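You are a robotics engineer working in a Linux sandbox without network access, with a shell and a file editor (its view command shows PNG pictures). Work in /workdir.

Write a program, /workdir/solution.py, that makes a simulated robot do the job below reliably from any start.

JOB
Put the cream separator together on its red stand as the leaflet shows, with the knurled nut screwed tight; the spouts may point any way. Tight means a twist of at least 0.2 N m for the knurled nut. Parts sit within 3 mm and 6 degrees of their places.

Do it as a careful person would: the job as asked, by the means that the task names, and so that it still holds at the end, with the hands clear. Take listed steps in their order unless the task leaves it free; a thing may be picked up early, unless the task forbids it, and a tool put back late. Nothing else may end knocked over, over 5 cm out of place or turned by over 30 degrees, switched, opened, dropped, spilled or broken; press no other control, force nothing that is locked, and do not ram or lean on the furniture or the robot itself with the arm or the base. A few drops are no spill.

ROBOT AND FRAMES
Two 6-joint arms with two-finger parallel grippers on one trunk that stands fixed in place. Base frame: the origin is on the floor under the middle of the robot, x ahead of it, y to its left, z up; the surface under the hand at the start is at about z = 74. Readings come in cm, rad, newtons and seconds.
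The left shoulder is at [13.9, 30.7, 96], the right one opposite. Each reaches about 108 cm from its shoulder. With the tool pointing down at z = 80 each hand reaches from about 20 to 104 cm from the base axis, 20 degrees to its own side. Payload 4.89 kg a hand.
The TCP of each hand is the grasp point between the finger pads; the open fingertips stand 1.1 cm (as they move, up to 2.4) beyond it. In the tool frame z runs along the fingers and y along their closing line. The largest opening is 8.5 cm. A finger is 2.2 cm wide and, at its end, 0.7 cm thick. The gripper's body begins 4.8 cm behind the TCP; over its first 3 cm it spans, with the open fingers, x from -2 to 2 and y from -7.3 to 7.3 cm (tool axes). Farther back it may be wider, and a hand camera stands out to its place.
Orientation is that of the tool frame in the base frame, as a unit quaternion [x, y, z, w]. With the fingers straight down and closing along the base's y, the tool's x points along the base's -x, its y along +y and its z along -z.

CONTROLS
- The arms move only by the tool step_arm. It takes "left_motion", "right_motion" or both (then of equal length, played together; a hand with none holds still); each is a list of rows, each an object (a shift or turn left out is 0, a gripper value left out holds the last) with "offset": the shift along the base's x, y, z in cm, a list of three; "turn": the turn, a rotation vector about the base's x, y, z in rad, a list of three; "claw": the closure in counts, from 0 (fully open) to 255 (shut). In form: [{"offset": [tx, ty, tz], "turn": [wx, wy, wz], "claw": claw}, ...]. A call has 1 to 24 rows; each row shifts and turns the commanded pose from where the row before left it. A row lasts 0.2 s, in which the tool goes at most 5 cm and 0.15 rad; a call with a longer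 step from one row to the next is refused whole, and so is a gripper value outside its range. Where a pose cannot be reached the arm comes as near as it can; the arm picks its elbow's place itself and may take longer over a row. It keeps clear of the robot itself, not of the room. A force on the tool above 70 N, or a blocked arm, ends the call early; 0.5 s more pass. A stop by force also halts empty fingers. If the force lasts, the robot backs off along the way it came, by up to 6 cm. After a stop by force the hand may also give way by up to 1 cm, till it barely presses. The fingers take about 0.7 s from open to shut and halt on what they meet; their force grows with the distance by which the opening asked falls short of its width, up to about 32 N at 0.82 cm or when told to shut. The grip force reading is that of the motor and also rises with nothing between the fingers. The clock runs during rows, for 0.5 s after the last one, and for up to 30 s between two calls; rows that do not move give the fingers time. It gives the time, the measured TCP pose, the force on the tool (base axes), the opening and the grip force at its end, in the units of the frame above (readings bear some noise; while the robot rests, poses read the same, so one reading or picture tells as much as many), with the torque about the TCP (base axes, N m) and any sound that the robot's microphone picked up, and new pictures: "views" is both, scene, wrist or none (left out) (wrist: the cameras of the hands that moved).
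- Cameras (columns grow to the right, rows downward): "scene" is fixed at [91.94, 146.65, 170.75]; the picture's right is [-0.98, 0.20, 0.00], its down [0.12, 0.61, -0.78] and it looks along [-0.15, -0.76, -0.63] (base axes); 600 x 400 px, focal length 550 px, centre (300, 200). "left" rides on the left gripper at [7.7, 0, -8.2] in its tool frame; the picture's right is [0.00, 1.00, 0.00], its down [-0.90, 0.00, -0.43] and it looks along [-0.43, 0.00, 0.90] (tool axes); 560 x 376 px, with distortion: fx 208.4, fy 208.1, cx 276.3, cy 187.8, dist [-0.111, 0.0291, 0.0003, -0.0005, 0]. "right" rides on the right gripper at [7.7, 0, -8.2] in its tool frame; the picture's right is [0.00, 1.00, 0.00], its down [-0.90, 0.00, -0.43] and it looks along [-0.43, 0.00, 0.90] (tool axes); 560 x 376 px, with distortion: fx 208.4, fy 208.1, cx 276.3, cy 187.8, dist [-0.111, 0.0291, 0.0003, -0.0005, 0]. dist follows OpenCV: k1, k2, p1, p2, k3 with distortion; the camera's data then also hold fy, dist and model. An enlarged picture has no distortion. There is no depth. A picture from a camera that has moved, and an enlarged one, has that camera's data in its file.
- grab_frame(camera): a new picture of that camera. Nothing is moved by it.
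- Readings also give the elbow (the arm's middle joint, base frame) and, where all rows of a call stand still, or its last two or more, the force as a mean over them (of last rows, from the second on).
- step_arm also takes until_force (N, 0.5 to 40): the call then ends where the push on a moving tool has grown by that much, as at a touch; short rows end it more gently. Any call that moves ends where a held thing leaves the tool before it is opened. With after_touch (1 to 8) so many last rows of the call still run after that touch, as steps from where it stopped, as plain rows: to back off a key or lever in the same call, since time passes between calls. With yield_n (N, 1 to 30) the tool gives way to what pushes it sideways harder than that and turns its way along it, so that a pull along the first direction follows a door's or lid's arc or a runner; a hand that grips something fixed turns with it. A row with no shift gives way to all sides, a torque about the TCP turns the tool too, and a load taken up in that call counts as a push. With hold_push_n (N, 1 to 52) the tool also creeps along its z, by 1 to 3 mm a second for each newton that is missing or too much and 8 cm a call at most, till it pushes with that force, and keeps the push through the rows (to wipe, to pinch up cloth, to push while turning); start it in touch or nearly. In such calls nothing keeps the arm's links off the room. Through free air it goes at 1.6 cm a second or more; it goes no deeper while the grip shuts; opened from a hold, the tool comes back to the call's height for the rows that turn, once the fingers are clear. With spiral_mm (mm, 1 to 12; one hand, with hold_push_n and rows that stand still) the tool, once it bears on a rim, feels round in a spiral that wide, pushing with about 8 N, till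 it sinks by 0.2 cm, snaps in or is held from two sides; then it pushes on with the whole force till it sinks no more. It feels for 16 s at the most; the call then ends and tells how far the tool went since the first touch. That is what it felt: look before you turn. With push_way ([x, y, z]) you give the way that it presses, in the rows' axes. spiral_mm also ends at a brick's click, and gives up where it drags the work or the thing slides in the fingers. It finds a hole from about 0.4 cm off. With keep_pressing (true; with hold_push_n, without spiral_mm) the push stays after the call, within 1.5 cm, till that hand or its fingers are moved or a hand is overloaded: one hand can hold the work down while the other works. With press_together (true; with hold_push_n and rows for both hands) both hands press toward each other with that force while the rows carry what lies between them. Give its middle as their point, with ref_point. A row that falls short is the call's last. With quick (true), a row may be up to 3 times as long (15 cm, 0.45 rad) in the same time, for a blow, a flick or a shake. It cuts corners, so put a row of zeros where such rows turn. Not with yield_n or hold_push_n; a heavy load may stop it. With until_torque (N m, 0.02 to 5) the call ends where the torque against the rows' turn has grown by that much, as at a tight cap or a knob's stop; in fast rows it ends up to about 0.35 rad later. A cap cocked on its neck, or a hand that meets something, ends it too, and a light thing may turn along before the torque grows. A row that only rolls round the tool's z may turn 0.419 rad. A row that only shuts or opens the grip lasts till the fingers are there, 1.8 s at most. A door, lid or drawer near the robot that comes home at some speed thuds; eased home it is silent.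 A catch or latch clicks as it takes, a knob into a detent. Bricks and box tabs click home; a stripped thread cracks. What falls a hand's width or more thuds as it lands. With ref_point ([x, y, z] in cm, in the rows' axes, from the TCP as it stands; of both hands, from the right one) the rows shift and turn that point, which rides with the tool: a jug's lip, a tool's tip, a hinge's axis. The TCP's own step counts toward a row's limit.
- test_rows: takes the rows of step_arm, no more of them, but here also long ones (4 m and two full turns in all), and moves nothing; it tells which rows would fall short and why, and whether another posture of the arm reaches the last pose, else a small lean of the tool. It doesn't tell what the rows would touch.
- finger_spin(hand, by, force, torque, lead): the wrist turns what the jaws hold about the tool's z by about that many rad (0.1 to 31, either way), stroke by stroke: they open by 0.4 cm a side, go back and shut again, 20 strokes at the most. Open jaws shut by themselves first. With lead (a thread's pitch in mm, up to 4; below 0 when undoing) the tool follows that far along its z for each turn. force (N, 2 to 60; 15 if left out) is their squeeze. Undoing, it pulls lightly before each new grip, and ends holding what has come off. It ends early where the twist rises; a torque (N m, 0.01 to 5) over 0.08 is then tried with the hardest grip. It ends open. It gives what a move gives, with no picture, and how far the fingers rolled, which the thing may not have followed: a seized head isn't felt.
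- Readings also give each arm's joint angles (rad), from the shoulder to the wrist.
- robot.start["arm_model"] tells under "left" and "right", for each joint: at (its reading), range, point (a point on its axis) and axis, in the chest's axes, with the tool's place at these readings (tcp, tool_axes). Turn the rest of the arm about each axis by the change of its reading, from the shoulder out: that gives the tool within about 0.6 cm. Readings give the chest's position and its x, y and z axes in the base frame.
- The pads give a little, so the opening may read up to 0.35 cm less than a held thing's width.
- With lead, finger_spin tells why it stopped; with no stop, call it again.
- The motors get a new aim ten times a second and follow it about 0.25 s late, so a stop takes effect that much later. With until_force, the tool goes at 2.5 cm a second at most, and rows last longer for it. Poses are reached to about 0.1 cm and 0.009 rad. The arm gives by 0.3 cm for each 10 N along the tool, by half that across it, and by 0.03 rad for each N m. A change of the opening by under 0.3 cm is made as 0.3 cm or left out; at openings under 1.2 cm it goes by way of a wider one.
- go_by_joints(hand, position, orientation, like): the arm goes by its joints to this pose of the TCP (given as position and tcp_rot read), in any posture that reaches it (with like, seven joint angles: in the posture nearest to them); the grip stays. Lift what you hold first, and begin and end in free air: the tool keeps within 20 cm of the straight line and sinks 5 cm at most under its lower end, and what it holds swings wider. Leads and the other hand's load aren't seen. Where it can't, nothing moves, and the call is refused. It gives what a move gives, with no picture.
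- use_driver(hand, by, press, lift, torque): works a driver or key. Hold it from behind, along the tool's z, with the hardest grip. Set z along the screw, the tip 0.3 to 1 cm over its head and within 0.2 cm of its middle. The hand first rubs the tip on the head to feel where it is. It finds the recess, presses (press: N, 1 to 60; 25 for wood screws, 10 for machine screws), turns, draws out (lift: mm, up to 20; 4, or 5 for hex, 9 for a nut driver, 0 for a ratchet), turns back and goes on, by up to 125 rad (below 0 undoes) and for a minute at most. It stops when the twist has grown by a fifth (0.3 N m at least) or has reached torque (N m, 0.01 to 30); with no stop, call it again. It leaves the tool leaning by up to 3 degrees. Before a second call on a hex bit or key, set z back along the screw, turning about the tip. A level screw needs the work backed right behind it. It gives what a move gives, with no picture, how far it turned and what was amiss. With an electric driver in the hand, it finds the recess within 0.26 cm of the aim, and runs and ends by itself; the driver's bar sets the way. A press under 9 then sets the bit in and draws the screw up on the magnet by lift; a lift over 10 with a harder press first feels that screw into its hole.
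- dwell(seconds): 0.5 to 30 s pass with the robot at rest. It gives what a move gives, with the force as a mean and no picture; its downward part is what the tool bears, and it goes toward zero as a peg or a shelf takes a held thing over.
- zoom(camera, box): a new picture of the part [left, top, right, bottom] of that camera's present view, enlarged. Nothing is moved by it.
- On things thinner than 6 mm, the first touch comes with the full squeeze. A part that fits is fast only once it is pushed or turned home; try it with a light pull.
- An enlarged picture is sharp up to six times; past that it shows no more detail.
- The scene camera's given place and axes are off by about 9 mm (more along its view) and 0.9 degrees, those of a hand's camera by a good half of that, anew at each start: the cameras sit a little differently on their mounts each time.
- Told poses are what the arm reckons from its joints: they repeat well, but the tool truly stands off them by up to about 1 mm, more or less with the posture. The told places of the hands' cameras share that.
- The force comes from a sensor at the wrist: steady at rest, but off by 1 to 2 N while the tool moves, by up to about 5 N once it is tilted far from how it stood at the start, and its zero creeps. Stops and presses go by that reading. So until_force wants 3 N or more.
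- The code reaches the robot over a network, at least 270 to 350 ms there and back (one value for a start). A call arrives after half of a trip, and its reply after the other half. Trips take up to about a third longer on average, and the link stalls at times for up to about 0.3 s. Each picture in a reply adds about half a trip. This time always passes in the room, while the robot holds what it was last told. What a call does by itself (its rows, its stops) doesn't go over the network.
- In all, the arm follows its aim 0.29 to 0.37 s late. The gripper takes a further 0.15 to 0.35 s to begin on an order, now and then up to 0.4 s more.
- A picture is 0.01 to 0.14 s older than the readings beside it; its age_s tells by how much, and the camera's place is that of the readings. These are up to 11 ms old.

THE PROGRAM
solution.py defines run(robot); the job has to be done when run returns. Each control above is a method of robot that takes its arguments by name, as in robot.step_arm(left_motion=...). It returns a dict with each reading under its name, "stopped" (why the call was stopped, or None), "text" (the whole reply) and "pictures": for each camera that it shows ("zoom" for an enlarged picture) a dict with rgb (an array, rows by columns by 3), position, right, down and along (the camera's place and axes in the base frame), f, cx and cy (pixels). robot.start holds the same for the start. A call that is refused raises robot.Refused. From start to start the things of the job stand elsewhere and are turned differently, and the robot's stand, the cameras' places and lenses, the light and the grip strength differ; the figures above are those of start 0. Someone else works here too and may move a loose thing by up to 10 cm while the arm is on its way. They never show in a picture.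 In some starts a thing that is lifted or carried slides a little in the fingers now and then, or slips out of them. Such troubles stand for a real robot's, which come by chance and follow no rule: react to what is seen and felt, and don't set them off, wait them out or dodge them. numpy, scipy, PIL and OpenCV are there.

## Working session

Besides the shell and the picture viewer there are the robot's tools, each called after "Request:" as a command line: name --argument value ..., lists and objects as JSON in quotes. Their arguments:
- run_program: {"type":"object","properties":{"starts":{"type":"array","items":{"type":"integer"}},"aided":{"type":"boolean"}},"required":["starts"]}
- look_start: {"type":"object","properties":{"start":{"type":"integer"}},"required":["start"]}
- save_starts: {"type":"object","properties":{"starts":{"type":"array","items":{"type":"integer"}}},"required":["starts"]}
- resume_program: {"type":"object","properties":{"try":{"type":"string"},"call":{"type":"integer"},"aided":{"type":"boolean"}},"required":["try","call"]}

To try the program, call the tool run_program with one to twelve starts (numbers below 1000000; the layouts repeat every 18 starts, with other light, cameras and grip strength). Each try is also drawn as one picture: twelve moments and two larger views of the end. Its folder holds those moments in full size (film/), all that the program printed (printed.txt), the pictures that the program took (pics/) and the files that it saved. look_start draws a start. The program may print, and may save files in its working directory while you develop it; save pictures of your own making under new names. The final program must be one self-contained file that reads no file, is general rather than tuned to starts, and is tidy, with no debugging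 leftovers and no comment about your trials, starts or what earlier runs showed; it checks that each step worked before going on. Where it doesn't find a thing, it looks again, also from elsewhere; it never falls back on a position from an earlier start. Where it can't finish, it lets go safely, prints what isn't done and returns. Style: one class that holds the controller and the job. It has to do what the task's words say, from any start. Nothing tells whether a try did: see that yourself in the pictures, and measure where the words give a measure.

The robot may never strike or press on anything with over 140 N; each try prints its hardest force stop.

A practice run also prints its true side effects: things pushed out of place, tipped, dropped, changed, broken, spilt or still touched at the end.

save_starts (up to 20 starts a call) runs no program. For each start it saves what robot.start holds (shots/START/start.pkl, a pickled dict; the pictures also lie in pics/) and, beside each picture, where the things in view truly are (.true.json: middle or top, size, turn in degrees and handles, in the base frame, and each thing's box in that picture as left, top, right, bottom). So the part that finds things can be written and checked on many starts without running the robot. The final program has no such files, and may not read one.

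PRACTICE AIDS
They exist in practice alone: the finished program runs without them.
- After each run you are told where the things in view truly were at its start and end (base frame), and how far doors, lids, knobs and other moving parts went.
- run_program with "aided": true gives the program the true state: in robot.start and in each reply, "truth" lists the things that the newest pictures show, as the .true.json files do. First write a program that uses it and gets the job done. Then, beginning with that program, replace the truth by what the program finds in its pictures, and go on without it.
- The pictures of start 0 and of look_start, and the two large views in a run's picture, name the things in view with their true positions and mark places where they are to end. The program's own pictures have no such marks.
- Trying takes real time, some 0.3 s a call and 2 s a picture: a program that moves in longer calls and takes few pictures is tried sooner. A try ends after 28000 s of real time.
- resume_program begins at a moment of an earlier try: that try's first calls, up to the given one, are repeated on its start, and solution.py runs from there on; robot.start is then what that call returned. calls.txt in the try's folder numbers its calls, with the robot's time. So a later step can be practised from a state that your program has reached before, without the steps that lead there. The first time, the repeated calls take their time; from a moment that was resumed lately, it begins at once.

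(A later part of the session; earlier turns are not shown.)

```bash
cd /workdir; for n in 8 3 12; do echo "== $n"; awk '/ADD tap plug/{p=1} p' runs/029_start$n/log.txt | grep -E "DROP|PRINT|GIVEUP|FALLEN|SUSP|grip|LAY|fit|STOP|play l 1|play r 1" | cut -c1-200 | head -17; done
```

```text
== 8
101   215   grip tap plug [49.92  0.38 84.92  2.09 -0.    0.  ] direct True part tilt 0
103   219    fit tap plug q0.80 [49.9   0.43 74.79] d [-0.02  0.05 -0.01] tilt [-0.  0.] TRUE [49.8  0.4] [74.8, 84.3] tilt 0 yaw -121.0
106   226    play l 1 [49.88  0.42 84.91] F 0.0 0.3 0.7 T -0.02 -0.04 0.02 gap 1.79 
110   234    play l 1 [ 53.11   5.88 121.52] F 0.1 0.2 -0.3 T -0.02 0.01 -0.01 gap 0.0 
110   234 DROP tap plug 8 [ 53.11   5.88 121.52]
110   234 PRINT Trying again: the tap plug slipped from the fingers
125   256   grip tap plug [50.55  0.58 84.12 -0.79 -0.    0.  ] direct True part tilt 0
127   261    fit tap plug q0.19 [50.55  1.92 73.99] d [-0.01  1.35 -0.01] tilt [-0.  0.] TRUE [46.5  4.5] [73.4, 76.1] tilt 87 yaw 133.0
127   261    fit tap plug q0.57 [50.43  0.07 73.63] d [-0.12 -0.51 -0.37] tilt [-10.6 -10.2] TRUE [46.5  4.5] [73.4, 76.1] tilt 87 yaw 133.0
127   261 FALLEN tap plug [50.55  0.58] 2.4 [52.23  0.86 75.96] low 75.19 tilt 88 q 0.20 like 0.19 TRUE [46.5  4.5] [73.4, 76.1] tilt 87 yaw 133.0
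127   261   grip tap plug [48.65  1.92 83.42 -0.81  0.   -0.26] direct True part tilt 15
129   264    fit tap plug q0.19 [49.61  0.83 73.63] d [-0.82  0.76  0.  ] tilt [-10.6 -10.2] TRUE [46.5  4.5] [73.4, 76.1] tilt 87 yaw 133.0
129   264    fit tap plug q0.40 [51.08 -0.32 74.12] d [ 0.65 -0.39  0.49] tilt [-19.1 -20.8] TRUE [46.5  4.5] [73.4, 76.1] tilt 87 yaw 133.0
129   264 FALLEN tap plug [49.59  0.94] 2.4 [51.63  1.46 75.7 ] low 74.93 tilt 88 q 0.16 like 0.15 TRUE [46.5  4.5] [73.4, 76.1] tilt 87 yaw 133.0
129   264 PRINT Trying again: the tap plug is not where it was
153   302 SUSPECTS tap plug cpu 168 0.58@47,4 0.54@47,4 0.42@103,78 0.41@119,55 0.38@104,32 0.37@92,0
162   345 FALLEN tap plug [46.54  4.45] 4 [46.53  4.44 74.64] low 73.55 tilt 83 q 0.76 like 0.59 TRUE [46.5  4.5] [73.4, 76.1] tilt 87 yaw 133.0
== 3
129   298   grip tap plug [ 33.93 -41.07  84.87   2.09  -0.    -0.  ] direct True part tilt 0
131   302    fit tap plug q0.72 [ 33.91 -41.01  74.74] d [-0.01  0.05 -0.01] tilt [0.1 0. ] TRUE [ 33.9 -40.9] [74.8, 84.3] tilt 0 yaw -158.0
134   309    play r 1 [ 33.93 -40.99  84.85] F 1.0 0.7 0.1 T -0.13 0.15 0.01 gap 1.76 
138   317    play r 1 [ 42.22 -37.8  121.54] F 0.6 0.1 -0.3 T -0.03 0.08 -0.02 gap 0.0 
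138   317 DROP tap plug 9 [ 42.22 -37.8  121.54]
138   317 PRINT Trying again: the tap plug slipped from the fingers
141   321   grip tap plug [ 33.21 -40.76  84.13  -0.    -0.    -0.  ] direct True part tilt 0
143   325    fit tap plug q0.16 [ 32.97 -39.5   74.  ] d [-0.24  1.25 -0.  ] tilt [-0. -0.] TRUE [ 43.6 -51.3] [73.6, 75.9] tilt 87 yaw 57.0
143   325    fit tap plug q0.61 [ 35.2  -40.14  73.56] d [ 1.99  0.61 -0.44] tilt [  4.7 -21.6] TRUE [ 43.6 -51.3] [73.6, 75.9] tilt 87 yaw 57.0
143   325 FALLEN tap plug [ 33.21 -40.76] 2.4 [ 33.71 -39.28  75.94] low 75.06 tilt 85 q 0.21 like 0.14 TRUE [ 43.6 -51.3] [73.6, 75.9] tilt 87 yaw 57.0
143   325   grip tap plug [ 31.88 -40.86  83.37   0.21  -0.     0.01] direct True part tilt 22
145   329    fit tap plug q0.61 [ 34.84 -40.59  73.57] d [-0.35 -0.45  0.01] tilt [  4.7 -21.6] TRUE [ 43.6 -51.3] [73.6, 75.9] tilt 87 yaw 57.0
145   329    fit tap plug q0.45 [ 35.79 -40.29  73.  ] d [ 0.59 -0.14 -0.56] tilt [  6.3 -26.3] TRUE [ 43.6 -51.3] [73.6, 75.9] tilt 87 yaw 57.0
145   329 FALLEN tap plug [ 33.45 -40.52] 2.4 [ 31.22 -41.86  76.1 ] low 75.24 tilt 86 q 0.23 like 0.15 TRUE [ 43.6 -51.3] [73.6, 75.9] tilt 87 yaw 57.0
148   337    play r 1 [ 31.55 -41.32  83.39] F 0.7 0.4 0.4 T -0.06 0.1 0.01 gap 0.81 
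149   339 PRINT Trying again: the fingers did not close on the tap plug
149   339   grip tap plug [ 31.53 -41.3   83.38   0.21  -0.     0.01] direct True part tilt 22
== 12
114   236   grip tap plug [50.69 -0.09 84.92  0.26 -0.    0.  ] direct True part tilt 0
116   240    fit tap plug q0.83 [50.78 -0.08 74.78] d [ 0.09  0.01 -0.02] tilt [-0.  0.] TRUE [50.7 -0.1] [74.8, 84.3] tilt 0 yaw -132.0
119   247    play l 1 [50.79 -0.05 84.89] F 1.1 -0.2 0.6 T 0.06 0.18 0.03 gap 1.8 
123   256    play l 1 [ 57.07  10.93 121.67] F 1.4 -0.3 0.2 T 0.04 0.22 -0.01 gap 0.0 
123   256 DROP tap plug 10 [ 57.07  10.93 121.67]
123   256 PRINT Trying again: the tap plug slipped from the fingers
147   290 SUSPECTS tap plug cpu 158 0.63@56,11 0.58@56,11 0.48@121,54 0.35@78,6 0.35@123,58 0.34@69,68
156   331 FALLEN tap plug [56.15 11.42] 4 [56.24 11.45 74.59] low 73.66 tilt 85 q 0.76 like 0.57 TRUE [56.2 11.5] [73.3, 76.2] tilt 87 yaw 163.0
156   331   grip tap plug [57.68 15.63 76.44 -1.9  -0.   -0.13] direct False part tilt 85
158   339    fit tap plug q0.55 [54.8   6.98 74.14] d [ 0.11  0.01 -0.02] tilt [-80.2  27.7] TRUE [56.2 11.5] [73.3, 76.2] tilt 87 yaw 163.0
158   339    fit tap plug q0.72 [54.61  7.   73.77] d [-0.09  0.03 -0.39] tilt [-77.8  28.8] TRUE [56.2 11.5] [73.3, 76.2] tilt 87 yaw 163.0
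158   339 FALLEN tap plug [56.24 11.45] 2.4 [56.13 11.7  75.14] low 74.31 tilt 89 q 0.58 like 0.40 TRUE [56.2 11.5] [73.3, 76.2] tilt 87 yaw 163.0
158   339   grip tap plug [57.77 15.53 76.42 -1.93  0.   -0.1 ] direct False part tilt 83
160   343    fit tap plug q0.70 [54.61  7.02 73.76] d [ 0.    0.02 -0.01] tilt [-77.8  28.8] TRUE [56.2 11.5] [73.3, 76.2] tilt 87 yaw 163.0
160   343    fit tap plug q0.76 [54.46  6.82 73.47] d [-0.15 -0.19 -0.3 ] tilt [-78.7  30.1] TRUE [56.2 11.5] [73.3, 76.2] tilt 87 yaw 163.0
160   343   grip tap plug [57.73 15.35 76.43 -1.94 -0.   -0.12] direct False part tilt 84
162   346    fit tap plug q0.63 [54.43  6.85 73.47] d [-0.03  0.03 -0.  ] tilt [-78.7  30.1] TRUE [56.2 11.5] [73.3, 76.2] tilt 87 yaw 163.0
```

```bash
cd /workdir; ls; wc -l src/*.py; cat src/a_head.py
```

```text
__pycache__
build.sh
dev.py
devlib.py
dl.py
e1.py
e2.py
e3.py
e4.py
e5.py
e6.py
e7.py
e8.py
ed.py
final_v1.py
fl.py
geo.py
mock.py
montage.py
pics
plan.py
runs
sep.py
shots
solution.py
src
src_v1
start0
t1.py
t10.py
t11.py
t12.py
t13.py
t14.py
t15.py
t16.py
t17.py
t18.py
t19.py
t2.py
t20.py
t21.py
t22.py
t23.py
t24.py
t25.py
t26.py
t27.py
t28.py
t29.py
t3.py
t30.py
t31.py
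t32.py
t33.py
t34.py
t35.py
t36.py
t37.py
t4.py
t5.py
t6.py
t7.py
t8.py
t9.py
tmp
vt.py
  228 src/a_head.py
  443 src/b_vision.py
  399 src/c_motion.py
  591 src/d_job.py
 1661 total
"""Puts the cream separator together on its red stand, in the leaflet's order.

Every part is a body of revolution, so it is found and measured by the circles that it shows
to the hand camera. Lengths are in cm. A frame is a 4 x 4 matrix; a part's frame lies in the
middle of its foot. A tool pose is (x, y, z, yaw, lean about x, lean about y), with the yaw
unwrapped so that the last wrist joint stays within its range between two poses.
"""
import itertools
from contextlib import suppress
from types import SimpleNamespace

import cv2
import numpy as np
from scipy.ndimage import gaussian_filter1d, minimum_filter1d
from scipy.optimize import least_squares
from scipy.spatial.transform import Rotation
from scipy.special import jv

# outline: the section (radius, height); rims: the circles that show as edges, side_rims: from the side;
# rest, seat: the foot's height over the table while waiting and when fitted;
# drop: how far over its seat it is let go; onto: the part that guides it in;
# holder: (radius, height) of what it waits on, cues: its circles;
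# lies: the tilts, in degrees, in which it may come to rest after a fall;
# grip: radius of the pinched wall (0: across the middle), lowest and highest point of the
# pads' contact, width held, opening before; pipe: (height, length) of a spout's pipe.
PARTS = {
    'stand': dict(
        outline=[(0, 0), (3.5, 0), (5.6, 7.6), (5.6, 8.1), (5.13, 8.82), (4.69, 8.82), (4.69, 7.85),
                 (1.2, 7.85), (1.2, 8.5), (.48, 8.5), (.48, 10.1), (.3, 10.24), (0, 10.24)],
        rims=[(5.095, 8.79), (4.66, 8.79), (1.19, 8.47)], rest=0),
    'bowl bottom': dict(
        outline=[(0, 0), (3.9, 0), (3.9, .45), (3.25, .45), (3.1, 1.1), (1.15, 1.1), (1.15, 3), (.8, 3),
                 (.8, 7.95), (.75, 9.3), (0, 9.3)],
        rims=[(3.9, .45), (3.1, 1.1), (.75, 9.3), (.47, 9.3)], lies=(12, 110),
        rest=0, seat=8.5, onto='stand', grip=(0, 6.2, 9.3, 1.6, 4.5)),
    'rubber ring': dict(
        outline=[(3.35, 0), (3.8, 0), (3.8, .3), (3.35, .3)], rims=[(3.8, .3), (3.35, .3)], lies=range(10, 91, 10),
        rest=2, seat=8.95, drop=1.15, onto='bowl bottom', holder=(6, 2), grip=(3.575, -.4, .3, .4, 1.8)),
    'skimming disc': dict(
        outline=[(2.55, 0), (2.9, 0), (2.9, .25), (1.15, 2.05), (.85, 2.05), (.85, 1.75)],
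        rims=[(2.9, .25), (1.15, 2.05), (.85, 2.05)], lies=range(10, 181, 10),
        rest=2.45, seat=9.95, onto='bowl bottom', holder=(1, 5.2), grip=(0, -.6, 1, 5.76, 7.2)),
    'necked disc': dict(
        outline=[(2.55, 0), (2.9, 0), (2.9, .25), (1.15, 2.05), (1.15, 3.6), (.85, 3.6), (.85, 1.75)],
        rims=[(2.9, .25), (1.15, 3.6), (.85, 3.6)], lies=range(10, 181, 10),
        rest=2.45, seat=12.45, onto='bowl bottom', holder=(1, 5.2), grip=(0, 2.25, 3.6, 2.3, 4.5)),
    'bowl hood': dict(
        outline=[(0, 0), (3.6, 0), (3.6, 3.7), (1.6, 5.73), (1.6, 7.1), (1.5, 7.2), (0, 7.2)],
        rims=[(3.6, 3.7), (3.6, 0), (1.5, 7.2), (.85, 7.2)], lies=(12, 90, 120, 180),
        rest=0, seat=9.15, onto='bowl bottom', grip=(0, 5.9, 7.2, 3.17, 5.2)),
    'knurled nut': dict(
        outline=[(0, 0), (1.5, 0), (1.5, 1.1), (1.42, 1.2), (0, 1.2)],
        rims=[(1.42, 1.2), (.82, 1.2), (1.5, 0)], lies=(20, 45, 70, 90),
        rest=0, seat=16.45, onto='bowl bottom', grip=(0, .25, 1.2, 2.95, 5)),
    'skim milk spout': dict(
        outline=[(5.2, 0), (5.55, 0), (5.55, 6.6), (5.45, 6.75), (5.15, 7.08), (4.9, 7.08), (5.1, 4.2),
                 (3.25, 6.06), (3.05, 6.06), (5.2, 3.6)],
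        rims=[(5.12, 7.08), (3.25, 6.06), (3.05, 6.06), (5.55, 0)],
        rest=0, seat=8.12, drop=.18, onto='stand', grip=(5.25, 5.75, 7.08, .75, 1.9), pipe=(5.05, 11.45)),
    'cream spout': dict(
        outline=[(5.2, 0), (5.55, 0), (5.55, 2.8), (5.15, 3.24), (4.9, 3.24), (5.1, 1), (1.97, 1.98),
                 (1.97, 1.7), (5.2, .5)],
        rims=[(5.15, 3.24), (1.97, 1.98), (5.55, 0)],
        rest=0, seat=14.5, drop=.1, onto='skim milk spout', grip=(5.3, 1.75, 3.24, .77, 2.2), pipe=(1.2, 10.5)),
    'float chamber': dict(
        outline=[(5.2, 0), (5.6, 0), (5.6, 4), (5.2, 4.65), (4.95, 4.65), (5.1, 1.47), (3.3, 1.47),
                 (3.3, 2.4), (3.1, 2.4), (3.1, 1.47), (0, 1.47), (0, 1.2), (5.2, 1.2)],
        rims=[(5.2, 4.65), (3.22, 2.4), (.27, 1.47), (5.6, 0)],
        rest=0, seat=17.03, drop=.12, onto='cream spout', grip=(5.3, 2.85, 4.65, .72, 2.2)),
    'float': dict(
        outline=[(0, 0), (2.8, 0), (2.8, 1.1), (2.73, 1.2), (.65, 1.2), (.65, 2.75), (.61, 2.8), (0, 2.8)],
        rims=[(2.73, 1.2), (2.8, 0), (.61, 2.8)], lies=(15, 143, 180),
        rest=0, seat=18.55, onto='float chamber', grip=(0, 1.45, 2.8, 1.3, 3.2)),
    'milk tank': dict(
        outline=[(0, 0), (5.5, 0), (8.3, 4), (9.15, 7.95), (8.85, 7.95), (8, 4), (5.3, .95), (1.12, .95),
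                 (1.12, 3), (0, 3)],
        rims=[(9.1, 7.95), (1.12, 3), (.72, 3)],
        rest=0, seat=21.08, drop=.12, onto='float chamber', grip=(8.6, 5.45, 7.95, .45, 2.4), flare=.17),
    'tap plug': dict(
        outline=[(0, 0), (.35, 0), (.55, .55), (.55, 2), (.4, 2.2), (.4, 7.6), (.6, 7.6), (.9, 7.8),
                 (.9, 9.15), (.57, 9.5), (0, 9.5)],
        rims=[(.9, 9.15), (.9, 7.8)], side_rims=[(.57, 9.5), (.6, 7.6)], cues=[(2.2, -.1), (1.2, 2.05)],
        lies=(87.5,), rest=.8, seat=22.3, onto='milk tank', holder=(2.2, 2.9), grip=(0, 7.7, 9.5, 1.8, 4)),
    # The two ends that have to meet closely, each as it sits in the tap plug's frame when that is home.
    'plug foot': dict(
        outline=[(0, 0), (.35, 0), (.55, .55), (.55, 2), (.4, 2.2), (.4, 4.5), (0, 4.5)], rims=[(.51, .41)]),
    'tube': dict(outline=[(0, 0), (1.12, 0), (1.12, 1.8), (0, 1.8)], rims=[(1.12, 1.8), (.72, 1.8)]),
}
ORDER = (['bowl bottom', 'rubber ring'] + 5 * ['skimming disc'] +
         ['necked disc', 'bowl hood', 'knurled nut', 'skim milk spout', 'cream spout',
          'float chamber', 'float', 'milk tank', 'tap plug'])
# Where a part shows its colour (radius, height), and that colour against the table's as the
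# logarithms of red to green, blue to green and brightness.
STEEL = (-.18, .3, .05)
TINTS = {
    'bowl bottom': (2.3, 1.1, STEEL), 'rubber ring': (3.57, .3, (.37, 0, -.4)),
    'skimming disc': (2, 1.2, STEEL), 'necked disc': (2, 1.2, (.08, -.6, -.5)),
    'bowl hood': (2.6, 4.75, STEEL), 'knurled nut': (1.15, 1.2, (0, -.2, -.1)),
    'skim milk spout': (4, 5.4, (-.5, .6, -1.1)), 'cream spout': (3.2, 1.65, (0, -.55, -.2)),
    'float chamber': (2, 1.47, STEEL), 'float': (1.8, 1.2, STEEL),
    'milk tank': (4, 1, STEEL), 'tap plug': (.5, 8.7, (-.05, .1, -1)),
}
LEAFLET = (21, 15.1, 26.5)     # half its width, how far back and how high its top edge is
DISC_PITCH = .5                # how much higher each skimming disc sits than the last
TIGHT = .35                    # N m on the nut; the job asks for 0.2
SLACK = .22                    # how far from its seat a fitted part may be; the job allows 0.3
TABLE = 74.0                   # first guess of the table's height
DOWN = np.diag([-1., 1., -1.])
UP = np.array([0., 0., 1.])
TURNS = np.arange(24) * np.pi / 12


def combinations(*choices):
    """One row for each way to pick a value from each of these."""
    return np.array(list(itertools.product(*choices)), float)


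def spin(vector):
    """Rotation matrices of rotation vectors."""
    vector = np.asarray(vector, float)
    return Rotation.from_rotvec(vector.reshape(-1, 3)).as_matrix().reshape(vector.shape + (3,))


def frame(origin, axes=np.eye(3)):
    origin, axes = np.asarray(origin, float), np.asarray(axes, float)
    result = np.zeros(np.broadcast_shapes(origin.shape[:-1], axes.shape[:-2]) + (4, 4))
    result[..., :3, :3], result[..., :3, 3], result[..., 3, 3] = axes, origin, 1
    return result


def carry(frames, points):
    """Points given in these frames, as seen from outside."""
    return points @ np.swapaxes(frames[..., :3, :3], -1, -2) + frames[..., None, :3, 3]


def norm(vectors):
    return np.sqrt(np.square(vectors).sum(-1))


def unit(vectors):
    return vectors / (norm(vectors)[..., None] + 1e-9)


def circle(radius, height, angles):
    return np.stack(np.broadcast_arrays(radius * np.cos(angles), radius * np.sin(angles), height), -1)


def swing(axis):
    """Rotation vectors of the shortest turns from straight up to these axes."""
    return unit(np.cross(UP, axis)) * np.arccos(np.clip(axis[..., 2:], -1, 1))


def upright(pose):
    """A frame's axes after the shortest turn that sets it upright."""
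    return spin(-swing(pose[:3, 2])) @ pose[:3, :3]


def turned(angles):
    """Frames turned about the upright by these angles."""
    return frame(np.zeros(3), spin(np.asarray(angles)[..., None] * UP))


def tool_frames(poses):
    lean = np.concatenate([poses[..., 4:], np.zeros_like(poses[..., :1])], -1)
    return frame(poses[..., :3], spin(poses[..., 3:4] * UP) @ spin(lean) @ DOWN)


def fingertip(gap):
    """How far the fingertips stand beyond the TCP at this opening."""
    return 5.715 * np.sqrt(1 - (gap / 11.43 - .1028) ** 2) - 3.283


def extent(kind):
    """A part's radius and height."""
    return np.max(PARTS[kind]['outline'], 0)


def is_wide(kind):
    return extent(kind)[0] > 5


def tilt_of(pose):
    return np.arccos(np.clip(pose[..., 2, 2], -1, 1))


def middle_of(kind, pose):
    return pose[..., :3, 3] + pose[..., :3, 2] * extent(kind)[1] / 2


def lowest(kind, pose):
    """The height of a part's lowest point."""
    radii, heights = np.transpose(PARTS[kind]['outline'])
    return pose[..., 2, 3] + np.min(heights * pose[..., 2, 2:3] - radii * norm(pose[..., None, :2, 2]), -1)


def laid(kind, axes):
    """Frames with these axes for a part that rests on the level of the origin, its middle over it."""
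    poses = frame(-axes[..., 2] * extent(kind)[1] / 2, axes)
    poses[..., 2, 3] -= lowest(kind, poses)
    return poses


def hold_for(kind, pose):
    """A part's grip as in PARTS; one that lies on its head is taken across its foot instead."""
    width = 2 * extent(kind)[0]
    return (0, -.6, 1, width, min(width + 1.4, 8.5)) if pose[2, 2] < -.42 else PARTS[kind]['grip']


class Assembler:
    """Holds the controller and the job."""

    def __init__(self, robot):
        self.robot = robot
        self.state = robot.start
        self.random = np.random.default_rng(0)
        self.hand, self.helper = 'left', 'right'
        self.table = TABLE
        self.mount_error = np.zeros(6)
        self.leaflet = None
        self.stack = []
        self.waiting = []
        self.holders = []
        self.homes = {}
        self.held = None
        self.lost_at = {}
        self.empty_places = []
        self.unreached = []
        self.sections = {kind: self.section(kind) for kind in PARTS}
```

```bash
cd /workdir; cat src/b_vision.py
```

```text
    # ------------------------------------------------------------------ pictures

    def tool(self, hand=None):
        hand = hand or self.hand
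        return frame(self.state[hand + '_position'],
                     Rotation.from_quat(self.state[hand + '_tcp_rot']).as_matrix())

    def gap(self, hand=None):
        return self.state[(hand or self.hand) + '_finger_gap']

    def view_of(self, picture, camera):
        """A picture with its camera's data and the boxes of the fingers that hide part of it."""
        boxes = []
        if camera != 'scene':
            half = self.gap(camera) / 2
            tip = fingertip(2 * half)
            for side in (1, -1):
                for x, inner, outer, back, end in ((1.25, half - .12, half + 1, 4, -.15),
                                                   (1.55, half - .12, half + 2.2, 7, 2.9),
                                                   (2.1, 0, half + 4, 11, 4.9)):
                    boxes.append((self.tool(camera), (-x, side * inner, tip - back), (x, side * outer, tip - end)))
        axes = np.array([picture['right'], picture['down'], picture['along']]).T
        return SimpleNamespace(rgb=picture['rgb'], place=frame(picture['position'], axes), camera=camera,
                               focal=np.array([picture['f'], picture.get('fy', picture['f'])]),
                               centre=np.array([picture['cx'], picture['cy']]),
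                               dist=picture.get('dist', (0, 0)), boxes=boxes, mask=1, fields={})

    def eye(self, view):
        """The frame of a view's camera, corrected for how the working hand's camera truly sits."""
        if view.camera != self.hand:
            return view.place
        return view.place @ frame(self.mount_error[:3], spin(self.mount_error[3:]))

    def project(self, view, points):
        eye = self.eye(view)
        local = (points - eye[:3, 3]) @ eye[:3, :3]
        flat = local[..., :2] / np.maximum(local[..., 2:], .01)
        square = np.minimum(np.square(flat).sum(-1, keepdims=True), 9)
        return view.centre + view.focal * flat * (1 + view.dist[0] * square + view.dist[1] * square ** 2)

    def zoom(self, box):
        reply = self.robot.zoom(camera=self.hand, box=[int(round(edge)) for edge in box])
        return self.view_of(reply['pictures']['zoom'], self.hand)

    def wide_view(self):
        return self.view_of(self.robot.grab_frame(camera=self.hand)['pictures'][self.hand], self.hand)

    def close_view(self, kind, pose):
        """An enlarged picture of the place where a part is thought to be."""
        lens = self.view_of(self.robot.start['pictures'][self.hand], self.hand)
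        start = frame(self.robot.start[self.hand + '_position'],
                      Rotation.from_quat(self.robot.start[self.hand + '_tcp_rot']).as_matrix())
        lens.place = self.tool() @ np.linalg.inv(start) @ lens.place
        angles = np.arange(12) * np.pi / 6
        points = np.vstack([circle(r + 1.5, z, angles) for r, z in PARTS[kind]['outline']])
        size = np.array(lens.rgb.shape[1::-1])
        pixels = np.clip(self.project(lens, carry(pose, points)), 0, size)
        half = size * max(np.max(np.ptp(pixels, axis=0) / size), 1 / 6) / 2
        middle = np.clip((pixels.min(0) + pixels.max(0)) / 2, half, size - half)
        return self.zoom([*(middle - half), *(middle + half)])

    @staticmethod
    def edge_field(rgb, blur):
        """Per pixel, the gradient's doubled direction and its energy, scaled so that faint edges have 1."""
        image = cv2.GaussianBlur(np.sqrt(rgb.astype(np.float32) + 8), (0, 0), blur)
        dx, dy = (cv2.Sobel(image, -1, *order) * (.6 * blur) for order in ((1, 0), (0, 1)))
        xx, yy, xy = (cv2.transform(product, np.ones((1, 3))) for product in (dx * dx, dy * dy, dx * dy))
        return np.dstack([xx - yy, 2 * xy, xx + yy])

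    def edges_at(self, view, pixels, normals, blur):
        """How well edges at these pixels agree with these normals (-1 to 1), and how strong they are."""
        if blur not in view.fields:
            view.fields[blur] = self.edge_field(view.rgb, blur) * view.mask
        spots = np.clip(pixels, -9, 9999).astype(np.float32)
        values = cv2.remap(view.fields[blur], spots, None, cv2.INTER_LINEAR)
        x, y = normals[..., 0], normals[..., 1]
        across = values[..., 0] * (x * x - y * y) + values[..., 1] * 2 * x * y
        return across / (values[..., 2] + 1), across + values[..., 2]

    @staticmethod
    def section(kind):
        """A part's section as a mask of 50 pixels per cm, a little shrunk."""
        mask = np.zeros((600, 600), np.uint8)
        cv2.fillPoly(mask, [np.int32(np.round(np.array(PARTS[kind]['outline']) * 50))], 1)
        return cv2.erode(mask, np.ones((5, 5), np.uint8)) > 0

    def in_sight(self, view, points, bodies=()):
        """Which points lie in the picture, hidden by neither fingers, leaflet nor these (kind, frame)."""
        pixels = self.project(view, points)
        seen = ((pixels > 3) & (pixels < np.array(view.rgb.shape[1::-1]) - 4)).all(-1)
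        eye = self.eye(view)[None, :3, 3]
        boxes = list(view.boxes)
        if self.leaflet is not None:
            sheet = self.leaflet @ frame([0, 0, 0], spin([-np.arctan2(*LEAFLET[1:]), 0, 0]))
            boxes.append((sheet, (-LEAFLET[0], 0, 0), (LEAFLET[0], 1, np.hypot(*LEAFLET[1:]))))
        for place, *corners in boxes:
            back = np.linalg.inv(place)
            origin = carry(back, eye)
            reach = (np.array(corners)[:, None] - origin) / (carry(back, points) - origin + 1e-9)
            enter, leave = reach.min(0).max(-1), reach.max(0).min(-1)
            seen &= (enter > leave) | (enter > 1) | (leave < 0)
        for kind, place in bodies:
            back = np.linalg.inv(place)
            local, origin = carry(back, points)[:, None], carry(back, eye)[0]
            levels = np.arange(.05, extent(kind)[1], .1)
            share = (levels - local[..., 2]) / (origin[2] - local[..., 2])
            radii = norm(local[..., :2] + share[..., None] * (origin[:2] - local[..., :2]))
            solid = self.sections[kind][np.int32(levels * 50), np.int32(np.minimum(radii * 50, 599))]
            seen &= ~(solid & (share > 0)).any(1)
        return seen

    def normals(self, view, points, tangents):
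        along = unit(self.project(view, points + .01 * tangents) - self.project(view, points))
        return along[..., ::-1] * (1, -1)

    def contour(self, kind, pose, view, others=()):
        """The points of a part's rims and side lines that a view sees (in its frame), and their normals."""
        part, points, tangents = PARTS[kind], [], []
        x, y, z = carry(np.linalg.inv(pose), self.eye(view)[None, :3, 3])[0]
        from_side = 'side_rims' in part and np.hypot(x, y) > 1.5 * abs(z - extent(kind)[1])
        for radius, height in part['side_rims' if from_side else 'rims']:
            angles = np.linspace(0, 2 * np.pi, int(40 * np.sqrt(radius)), endpoint=False)
            points.append(circle(radius, height, angles))
            tangents.append(circle(1, 0, angles + np.pi / 2))
        for (radius, low), (next_radius, high) in zip(part['outline'], part['outline'][1:]):
            if radius == next_radius < .8 * np.hypot(x, y) and high - low > 1:
                for side in (1, -1):
                    angle = np.arctan2(y, x) + side * np.arccos(radius / np.hypot(x, y))
                    points.append(circle(radius, np.arange(low + .2, high - .1, .3), angle))
                    tangents.append(np.tile(UP, (len(points[-1]), 1)))
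        points, tangents = np.vstack(points), np.vstack(tangents)
        seen = self.in_sight(view, carry(pose, points), [(kind, pose), *others])
        return points[seen], self.normals(view, carry(pose, points[seen]), tangents[seen] @ pose[:3, :3].T)

    def match(self, kind, pose, view, width, others=()):
        """Contour points, the edge pixels found within this many pixels of them, and their normals."""
        points, normals = self.contour(kind, pose, view, others)
        if len(points) == 0:
            return points, normals, normals
        steps = np.arange(-width, width + .01, .25)
        line = self.project(view, carry(pose, points))[:, None] + normals[:, None] * steps[:, None]
        agreement, strength = self.edges_at(view, line, normals[:, None], 1.)
        peak = np.zeros(strength.shape, bool)
        peak[:, 1:-1] = (strength[:, 1:-1] >= strength[:, :-2]) & (strength[:, 1:-1] > strength[:, 2:])
        worth = peak * (agreement > .3) * np.abs(strength) ** .25 * np.exp(-(steps / width) ** 2)
        found = worth.max(1) > 0
        return points[found], line[np.arange(len(line)), worth.argmax(1)][found], normals[found]

    def misfit(self, pose, views, matches):
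        """Distances in pixels between contour and edges, softened for outliers and weighed as 25 readings."""
        misses = np.concatenate([((self.project(view, carry(pose, points)) - pixels) * normals).sum(-1)
                                 for view, (points, pixels, normals) in zip(views, matches)]) / .6
        return np.sign(misses) * np.sqrt(np.log1p(misses ** 2) * 25 * len(views) / max(len(misses), 50))

    def agreement(self, kind, poses, views, blur, thin, others=()):
        """From -1 to 1, how well a part's contour lies on edges, for frames near the first one."""
        total, count = np.zeros(len(poses)), 0
        for view in views:
            points, normals = (array[::thin] for array in self.contour(kind, poses[0], view, others))
            if len(points):
                total += self.edges_at(view, self.project(view, carry(poses, points)), normals, blur)[0].sum(1)
                count += len(points)
        return total / max(count, 60 / thin)

    def fit(self, kind, pose, views, spread, axes=None, others=(), tries=2500):
        """The frame that lays a part's contour on the edges in these views, and how well (0 to 1).

        spread gives the likely shifts and turns from pose, along and about the given axes.
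        """
        spread = np.array(spread) + 1e-4
        axes = frame(pose[:3, 3] + UP * extent(kind)[1] / 2) if axes is None else axes
        inner = np.linalg.inv(axes) @ pose

        def moved(change):
            change = change * spread
            return axes @ frame(change[..., :3], spin(change[..., 3:])) @ inner

        best = np.zeros((1, 6))
        for scale, blur, count in ((1, 3., tries), (.3, 2., tries // 2), (.1, 1., tries // 3)):
            noise = self.random.normal(size=(count, 6)) * self.random.choice([.4, 1, 1.6], (count, 1))
            changes = np.vstack([best, best[self.random.integers(len(best), size=count)] + scale * noise])
            worth = self.agreement(kind, moved(changes), views, blur, 2, others) - .015 * norm(changes)
            best = changes[np.argsort(-worth)[:10]]
        change = best[0]
        for width in (4, 2.5, 2):
            matches = [self.match(kind, moved(change), view, width, others) for view in views]
            change = least_squares(lambda x: np.r_[self.misfit(moved(x), views, matches), x], change,
                                   max_nfev=12).x
        return moved(change), self.agreement(kind, moved(change[None]), views, 1., 1, others)[0]

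    # ------------------------------------------------------------------ finding things

    def from_above(self, view, middle, step, cells):
        """A view redrawn on a level square round a point, rows along y, and where it is valid."""
        def grid(count):
            line = (np.arange(count) + .5 - count / 2) * step * cells / count
            return middle + np.stack(np.broadcast_arrays(line[None], line[:, None], 0), -1)
        coarse = grid(cells // 4)
        pixels = np.clip(self.project(view, coarse), -99, 9999).astype(np.float32)
        image = cv2.remap(view.rgb, cv2.resize(pixels, (cells, cells)), None, cv2.INTER_CUBIC)
        valid = np.uint8(self.in_sight(view, coarse.reshape(-1, 3)).reshape(coarse.shape[:2]))
        valid = cv2.erode(valid, np.ones((3, 3), np.uint8), borderValue=0)
        return image, cv2.resize(np.float32(valid), (cells, cells))

    def spot_stand(self, views):
        """Where the views show a red disc of the stand's size and height, and how clearly."""
        middle, step, cells = np.array([70, 0, self.table + 7.5]), .5, 320
        distance = np.hypot(*np.mgrid[-22:23, -22:23]) * step
        disc, ring = distance < 5.6, (distance > 8) & (distance < 11)
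        total = 0
        for view in views:
            image, valid = self.from_above(view, middle, step, cells)
            red, green, blue = np.moveaxis(np.float32(image), -1, 0)
            mask = valid * ((red + 4 > 2.1 * (green + 4)) & (red > 1.5 * blue) & (red > 40))
            total = total + cv2.filter2D(mask, -1, disc / disc.sum() - .5 * ring / ring.sum())
        cell = np.array(np.unravel_index(total.argmax(), total.shape))[::-1]
        return np.r_[middle[:2] + (cell + .5 - cells / 2) * step, self.table], total.max()

    def calibrate(self, views):
        """Fits the hand camera's seat and the stand's place together to several views of the stand."""
        stand = self.stack[0]
        poses = [self.fit('stand', stand.pose, [view], (1, 1, .5, 0, 0, 0)) for view in views]
        good = [(view, pose) for view, (pose, quality) in zip(views, poses) if quality > .4]
        if len(good) < 3:
            return False
        views, poses = zip(*good)
        guess = np.r_[np.zeros(6), stand.pose[:2, 3], TABLE]
        spread = np.r_[.4, .4, .4, .01, .01, .01, 9, 9, .05]
        change = np.zeros(9)

        def apply(x):
            values = guess + x * spread
            self.mount_error, stand.pose, self.table = values[:6], frame(values[6:]), values[8]

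        def residuals(x):
            apply(x)
            return np.r_[self.misfit(stand.pose, views, matches), x]

        centres = [self.project(view, carry(pose, circle(5, 8.8, np.arange(4) * np.pi / 2))) for view, pose in good]

        def rough(x):
            apply(x)
            marks = carry(stand.pose, circle(5, 8.8, np.arange(4) * np.pi / 2))
            return np.r_[np.ravel([self.project(view, marks) - pixels for view, pixels in zip(views, centres)]), x]

        change = least_squares(rough, change, loss='soft_l1').x
        for width in (4, 2.5, 2):
            apply(change)
            matches = [self.match('stand', stand.pose, view, width) for view in views]
            change = least_squares(residuals, change, max_nfev=20).x
        apply(change)
        return self.fit('stand', stand.pose, views, np.zeros(6), tries=9)[1] > .4

    def find_leaflet(self, views):
        """Finds the leaflet by its four edges. Its frame lies in the middle of its lower edge, y backward."""
        half, back, high = LEAFLET
        corners = np.array([(-half, 0, .4), (half, 0, .4), (half, back, high), (-half, back, high), (-half, 0, .4)])
        shares = (np.arange(14)[:, None, None] + .5) / 14
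        points = (corners[:-1] + shares * np.diff(corners, axis=0)).reshape(-1, 3)
        tangents = np.tile(unit(np.diff(corners, axis=0)), (14, 1))

        def frames(guesses):
            return self.stack[0].pose @ turned(guesses[:, 0]) @ frame(np.c_[guesses[:, 1:], np.zeros(len(guesses))])

        guesses = combinations(np.arange(0, 2 * np.pi, .07), np.arange(-12, 13, 3.), np.arange(8, 21, 1.5))
        for blur, scale, keep in ((3., 1, 60), (3., .5, 30), (2., .25, 10), (2., .12, 5), (1., .06, 5), (1., 0, 1)):
            places = frames(guesses)
            spots, ways = carry(places, points), tangents @ np.swapaxes(places[:, :3, :3], 1, 2)
            worth = sum(self.edges_at(view, self.project(view, spots), self.normals(view, spots, ways),
                                      blur)[0].mean(1) for view in views)
            best = np.repeat(guesses[np.argsort(-worth)[:keep]], 1500 // keep, 0)
            guesses = best + scale * self.random.normal(size=best.shape) * (.04, 2, 1)
        self.leaflet = frames(guesses[:1])[0]
        return worth.max()

    def candidates(self, views, wanted):
        """Likely (score, kind, foot) for each wanted (kind, rest height), by voting for circles."""
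        step, cells = .16, 800
        middle = np.r_[self.stack[0].pose[:2, 3], self.table + 3]
        waves = np.fft.fftfreq(cells)[None] + 1j * np.fft.fftfreq(cells)[:, None]
        rings = np.int32(np.abs(waves[:, :cells // 2 + 1]) * 4000 + .5)
        votes = {want: np.zeros((cells, cells), np.float32) for want in wanted}
        weights = {want: np.full((cells, cells), .6, np.float32) for want in wanted}
        for view in views:
            image, valid = self.from_above(view, middle, step, cells)
            field = self.edge_field(image, 1.)
            field = field[..., :2] / (field[..., 2:] + 1) * valid[..., None]
            twist = np.exp(2j * np.angle(waves[:, :cells // 2 + 1]))
            spectrum = np.fft.rfft2(field[..., 0]) * twist.real + np.fft.rfft2(field[..., 1]) * twist.imag
            eye = self.eye(view)[:3, 3] - middle
            nadir = eye[:2] / step + cells / 2 - .5
            for kind, rest in wanted:
                rims = [rim for rim in PARTS[kind]['rims'] if rim[1] > 0] + PARTS[kind].get('cues', [])
                for radius, height in rims:
                    scale = eye[2] / (eye[2] - (rest + height - 3))
                    size = radius * scale / step
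                    kernel = -jv(2, np.arange(3000) / 4000 * 2 * np.pi * size)
                    vote = np.float32(np.fft.irfft2(spectrum * kernel[rings]))
                    cover = cv2.blur(valid, (int(2 * size) | 1,) * 2)
                    share = np.sqrt(radius) / np.sqrt([r for r, _ in rims]).sum()
                    shift = np.c_[np.eye(2) / scale, nadir * (1 - 1 / scale)]
                    votes[kind, rest] += share * cv2.warpAffine(vote, shift, (cells, cells))
                    weights[kind, rest] += share * cv2.warpAffine(cover, shift, (cells, cells))
        found = []
        for kind, rest in wanted:
            worth = np.float32(votes[kind, rest] / weights[kind, rest])
            for _ in range(ORDER.count(kind) + 4):
                _, score, _, cell = cv2.minMaxLoc(worth)
                cv2.circle(worth, cell, 12, 0, -1)
                place = middle[:2] + (np.array(cell) + .5 - cells / 2) * step
                found.append((score, kind, np.r_[place, self.table + rest]))
        return sorted(found, key=lambda entry: -entry[0])

    def colours(self, view, points, bodies=()):
        """The logarithmic colours, as in TINTS, at points of a view; not a number where it can't see."""
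        pixels = np.float32(np.clip(self.project(view, points), -9, 9999))
        red, green, blue = np.log(cv2.remap(view.rgb, pixels[None], None, cv2.INTER_LINEAR)[0] + 8.).T
        return np.where(self.in_sight(view, points, bodies)[:, None], np.c_[red - green, blue - green, green], np.nan)

    def tint_match(self, kind, pose, views):
        """From 0 to 1, how well the colour at a place suits a kind of part."""
        radius, height, tint = TINTS[kind]
        angles = np.arange(24) * np.pi / 12
        around = np.r_[pose[:2, 3], self.table] + circle(extent(kind)[0] + 2, 0, angles)
        found = []
        for view in views:
            own = self.colours(view, carry(pose, circle(radius, height, angles)), [(kind, pose)] * (radius > 1))
            ground = self.colours(view, around, [(kind, pose)])
            if min(np.isfinite(own).sum(), np.isfinite(ground).sum()) > 15:
                found.append(np.nanmedian(own, 0) - np.nanmedian(ground, 0))
        if not found:
            return .5
        return np.exp(-.5 * np.square((np.mean(found, 0) - tint) / (.2, .33, .65)).sum())

    def with_heading(self, kind, pose, views):
        """The part's frame with its x along a spout's pipe, or along the rails that bear the ring."""
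        if 'pipe' in PARTS[kind]:
            height, length = PARTS[kind]['pipe']
            angles = np.arange(180) * np.pi / 90
            points = carry(pose, circle(np.linspace(6.5, length - .5, 6), height, angles[:, None]))
            ways = circle(1, 0, angles[:, None]) @ pose[:3, :3].T
            colour, edges = np.full(180, .05), np.full(180, .3)
            for view in views:
                hue = self.colours(view, points.reshape(-1, 3), [(kind, pose)])[:, :2] @ TINTS[kind][2][:2]
                hue = hue.reshape(180, -1)
                colour += np.nansum(np.clip(hue - np.fmax(np.roll(hue, 7, 0), np.roll(hue, -7, 0)), -.1, .3), 1)
                aside = .55 * unit(np.cross(ways, points - self.eye(view)[:3, 3]))
                sides = [self.edges_at(view, self.project(view, side), self.normals(view, side, ways), 1.)[0]
                         for side in (points + aside, points - aside)]
                edges += (np.minimum(*sides) * np.isfinite(hue)).sum(1)
            worth = gaussian_filter1d(np.maximum(colour, 0) * np.maximum(edges, 0), 1, mode='wrap')
            return pose @ turned(angles[np.argmax(worth + .2 * (angles == 0))])
        if kind == 'rubber ring' and self.at_rest(kind, pose):
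            inside = np.hypot(*np.mgrid[:64, :64] - 31.5) < 28
            total = np.zeros(2)
            for view in views:
                image, valid = self.from_above(view, pose[:3, 3], .1, 64)
                field = self.edge_field(image, 1.5)
                total += (field[..., :2] / (field[..., 2:] + 3) * valid[..., None])[inside].sum(0)
            return frame(pose[:3, 3]) @ turned(np.arctan2(total[1], total[0]) / 2 + np.pi / 2)
        return pose

    def crowded(self, kind, foot):
        """Whether a part here would overlap the leaflet or a thing that is known."""
        along, behind, _ = carry(np.linalg.inv(self.leaflet), foot[None])[0]
        return (abs(along) < LEAFLET[0] and 0 < behind < 25) or any(
            norm(thing.pose[:2, 3] - foot[:2]) < .85 * (extent(kind)[0] + extent(thing.kind)[0])
            for thing in self.stack[:1] + self.waiting)

    def missing(self):
        """The kinds of the parts that are neither fitted nor known to be waiting somewhere."""
        kinds = ORDER[len(self.stack) - 1:]
        for thing in self.waiting:
            kinds.remove(thing.kind)
        return kinds

    def without_known(self, view):
        """A view in which the edges of the things that are known don't count."""
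        mask = np.ones(view.rgb.shape[:2] + (1,), np.float32)
        for thing in self.stack + self.waiting:
            points = carry(thing.pose, np.vstack([circle(r, z, TURNS) for r, z in PARTS[thing.kind]['outline']]))
            if self.in_sight(view, points).any():
                corners = cv2.convexHull(np.int32(np.clip(self.project(view, points), -999, 999)))
                cv2.fillConvexPoly(mask, corners, 0)
                cv2.polylines(mask, [corners], True, 0, 5)
        return SimpleNamespace(**{**vars(view), 'mask': mask, 'fields': {}})

    def likeness(self, kind, pose, quality, views):
        """From 0 to 1, how well a fit's edges and colour together suit a kind of part."""
        return quality * (.3 + .7 * self.tint_match(kind, pose, views))

    def best_views(self, views, point, bodies=()):
        """Of the views that see a point, the three from most nearly above it."""
        return sorted((view for view in views if self.in_sight(view, point[None], bodies)[0]),
                      key=lambda view: norm(self.eye(view)[:2, 3] - point[:2]) / view.focal[0])[:3]

    def recognise(self, views, fallen=False):
        """Adds the missing parts that these views show upright to the waiting ones."""
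        wanted = [(kind, rest) for kind in dict.fromkeys(self.missing())
                  for rest in {PARTS[kind]['rest'], 0 if fallen else PARTS[kind]['rest']}]
        views, scored = [self.without_known(view) for view in views], []
        for vote, kind, foot in self.candidates(views, wanted):
            near = self.best_views(views, foot + UP * extent(kind)[1])
            known_empty = any(norm(foot[:2] - place[:2]) < 1.5 for place in self.empty_places)
            if vote > .2 and near and not known_empty and not self.crowded(kind, foot):
                pose, quality = self.fit(kind, frame(foot), near, (.15, .15, 0, 0, 0, 0), tries=30)
                scored.append((self.likeness(kind, pose, quality, near), kind, pose, near))
        for score, kind, pose, near in sorted(scored, key=lambda entry: -entry[0]):
            if score > .4 and kind in self.missing() and not self.crowded(kind, pose[:3, 3]):
                self.waiting.append(SimpleNamespace(kind=kind, pose=self.with_heading(kind, pose, near)))

    def fit_fallen(self, kind, around, reach, views):
        """The best frame for a part within reach of a point, however it lies, and how well it fits."""
        steps = np.arange(-reach, reach + .1, .4)
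        spots = np.array(sorted(itertools.product(steps, steps, [0]), key=lambda spot: np.hypot(*spot[:2])))
        spots = spots[norm(spots) < reach + .1] + (*around[:2], self.table)
        guesses = []
        for tilt in np.radians([0, *PARTS[kind].get('lies', (10, 20, 30))]):
            count = 1 + int(np.sin(tilt) * 9 * max(extent(kind)))
            for heading, lift in itertools.product(np.arange(count) * 2 * np.pi / count, (0, 1)):
                poses = frame(spots + lift * UP) @ laid(kind, spin(heading * UP) @ spin([0, tilt, 0]))
                worth = self.agreement(kind, poses, views, 2., 4)
                guesses.append((worth.max(), poses[worth.argmax()]))
        guesses.sort(key=lambda guess: -guess[0])
        fits = [self.fit(kind, pose, views, (.3, .3, .4, .08, .08, 0), tries=900) for _, pose in guesses[:15]]
        return max(fits, key=lambda fit: self.likeness(kind, *fit, views) * (lowest(kind, fit[0]) > self.table - .5))

    def suspects(self, kind, views):
        """The places all over the table where these views show something most like a fallen part."""
        views, found = [self.without_known(view) for view in views], []
        for point in carry(self.leaflet, combinations(range(-45, 61, 15), range(-45, 16, 15), [0])):
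            near = self.best_views(views, point, self.bodies())
            if len(near) > 1:
                pose, quality = self.fit_fallen(kind, point, 11, near)
                place = middle_of(kind, pose)
                doubts = sum(norm(place[:2] - other[:2]) < 2 for other in self.empty_places)
                found.append((self.likeness(kind, pose, quality, near) * .8 ** doubts, place))
        places = []
        for _, place in sorted(found, key=lambda entry: -entry[0]):
            if all(norm(place - other) > 4 for other in places):
                places.append(place)
        return places[:4]
```

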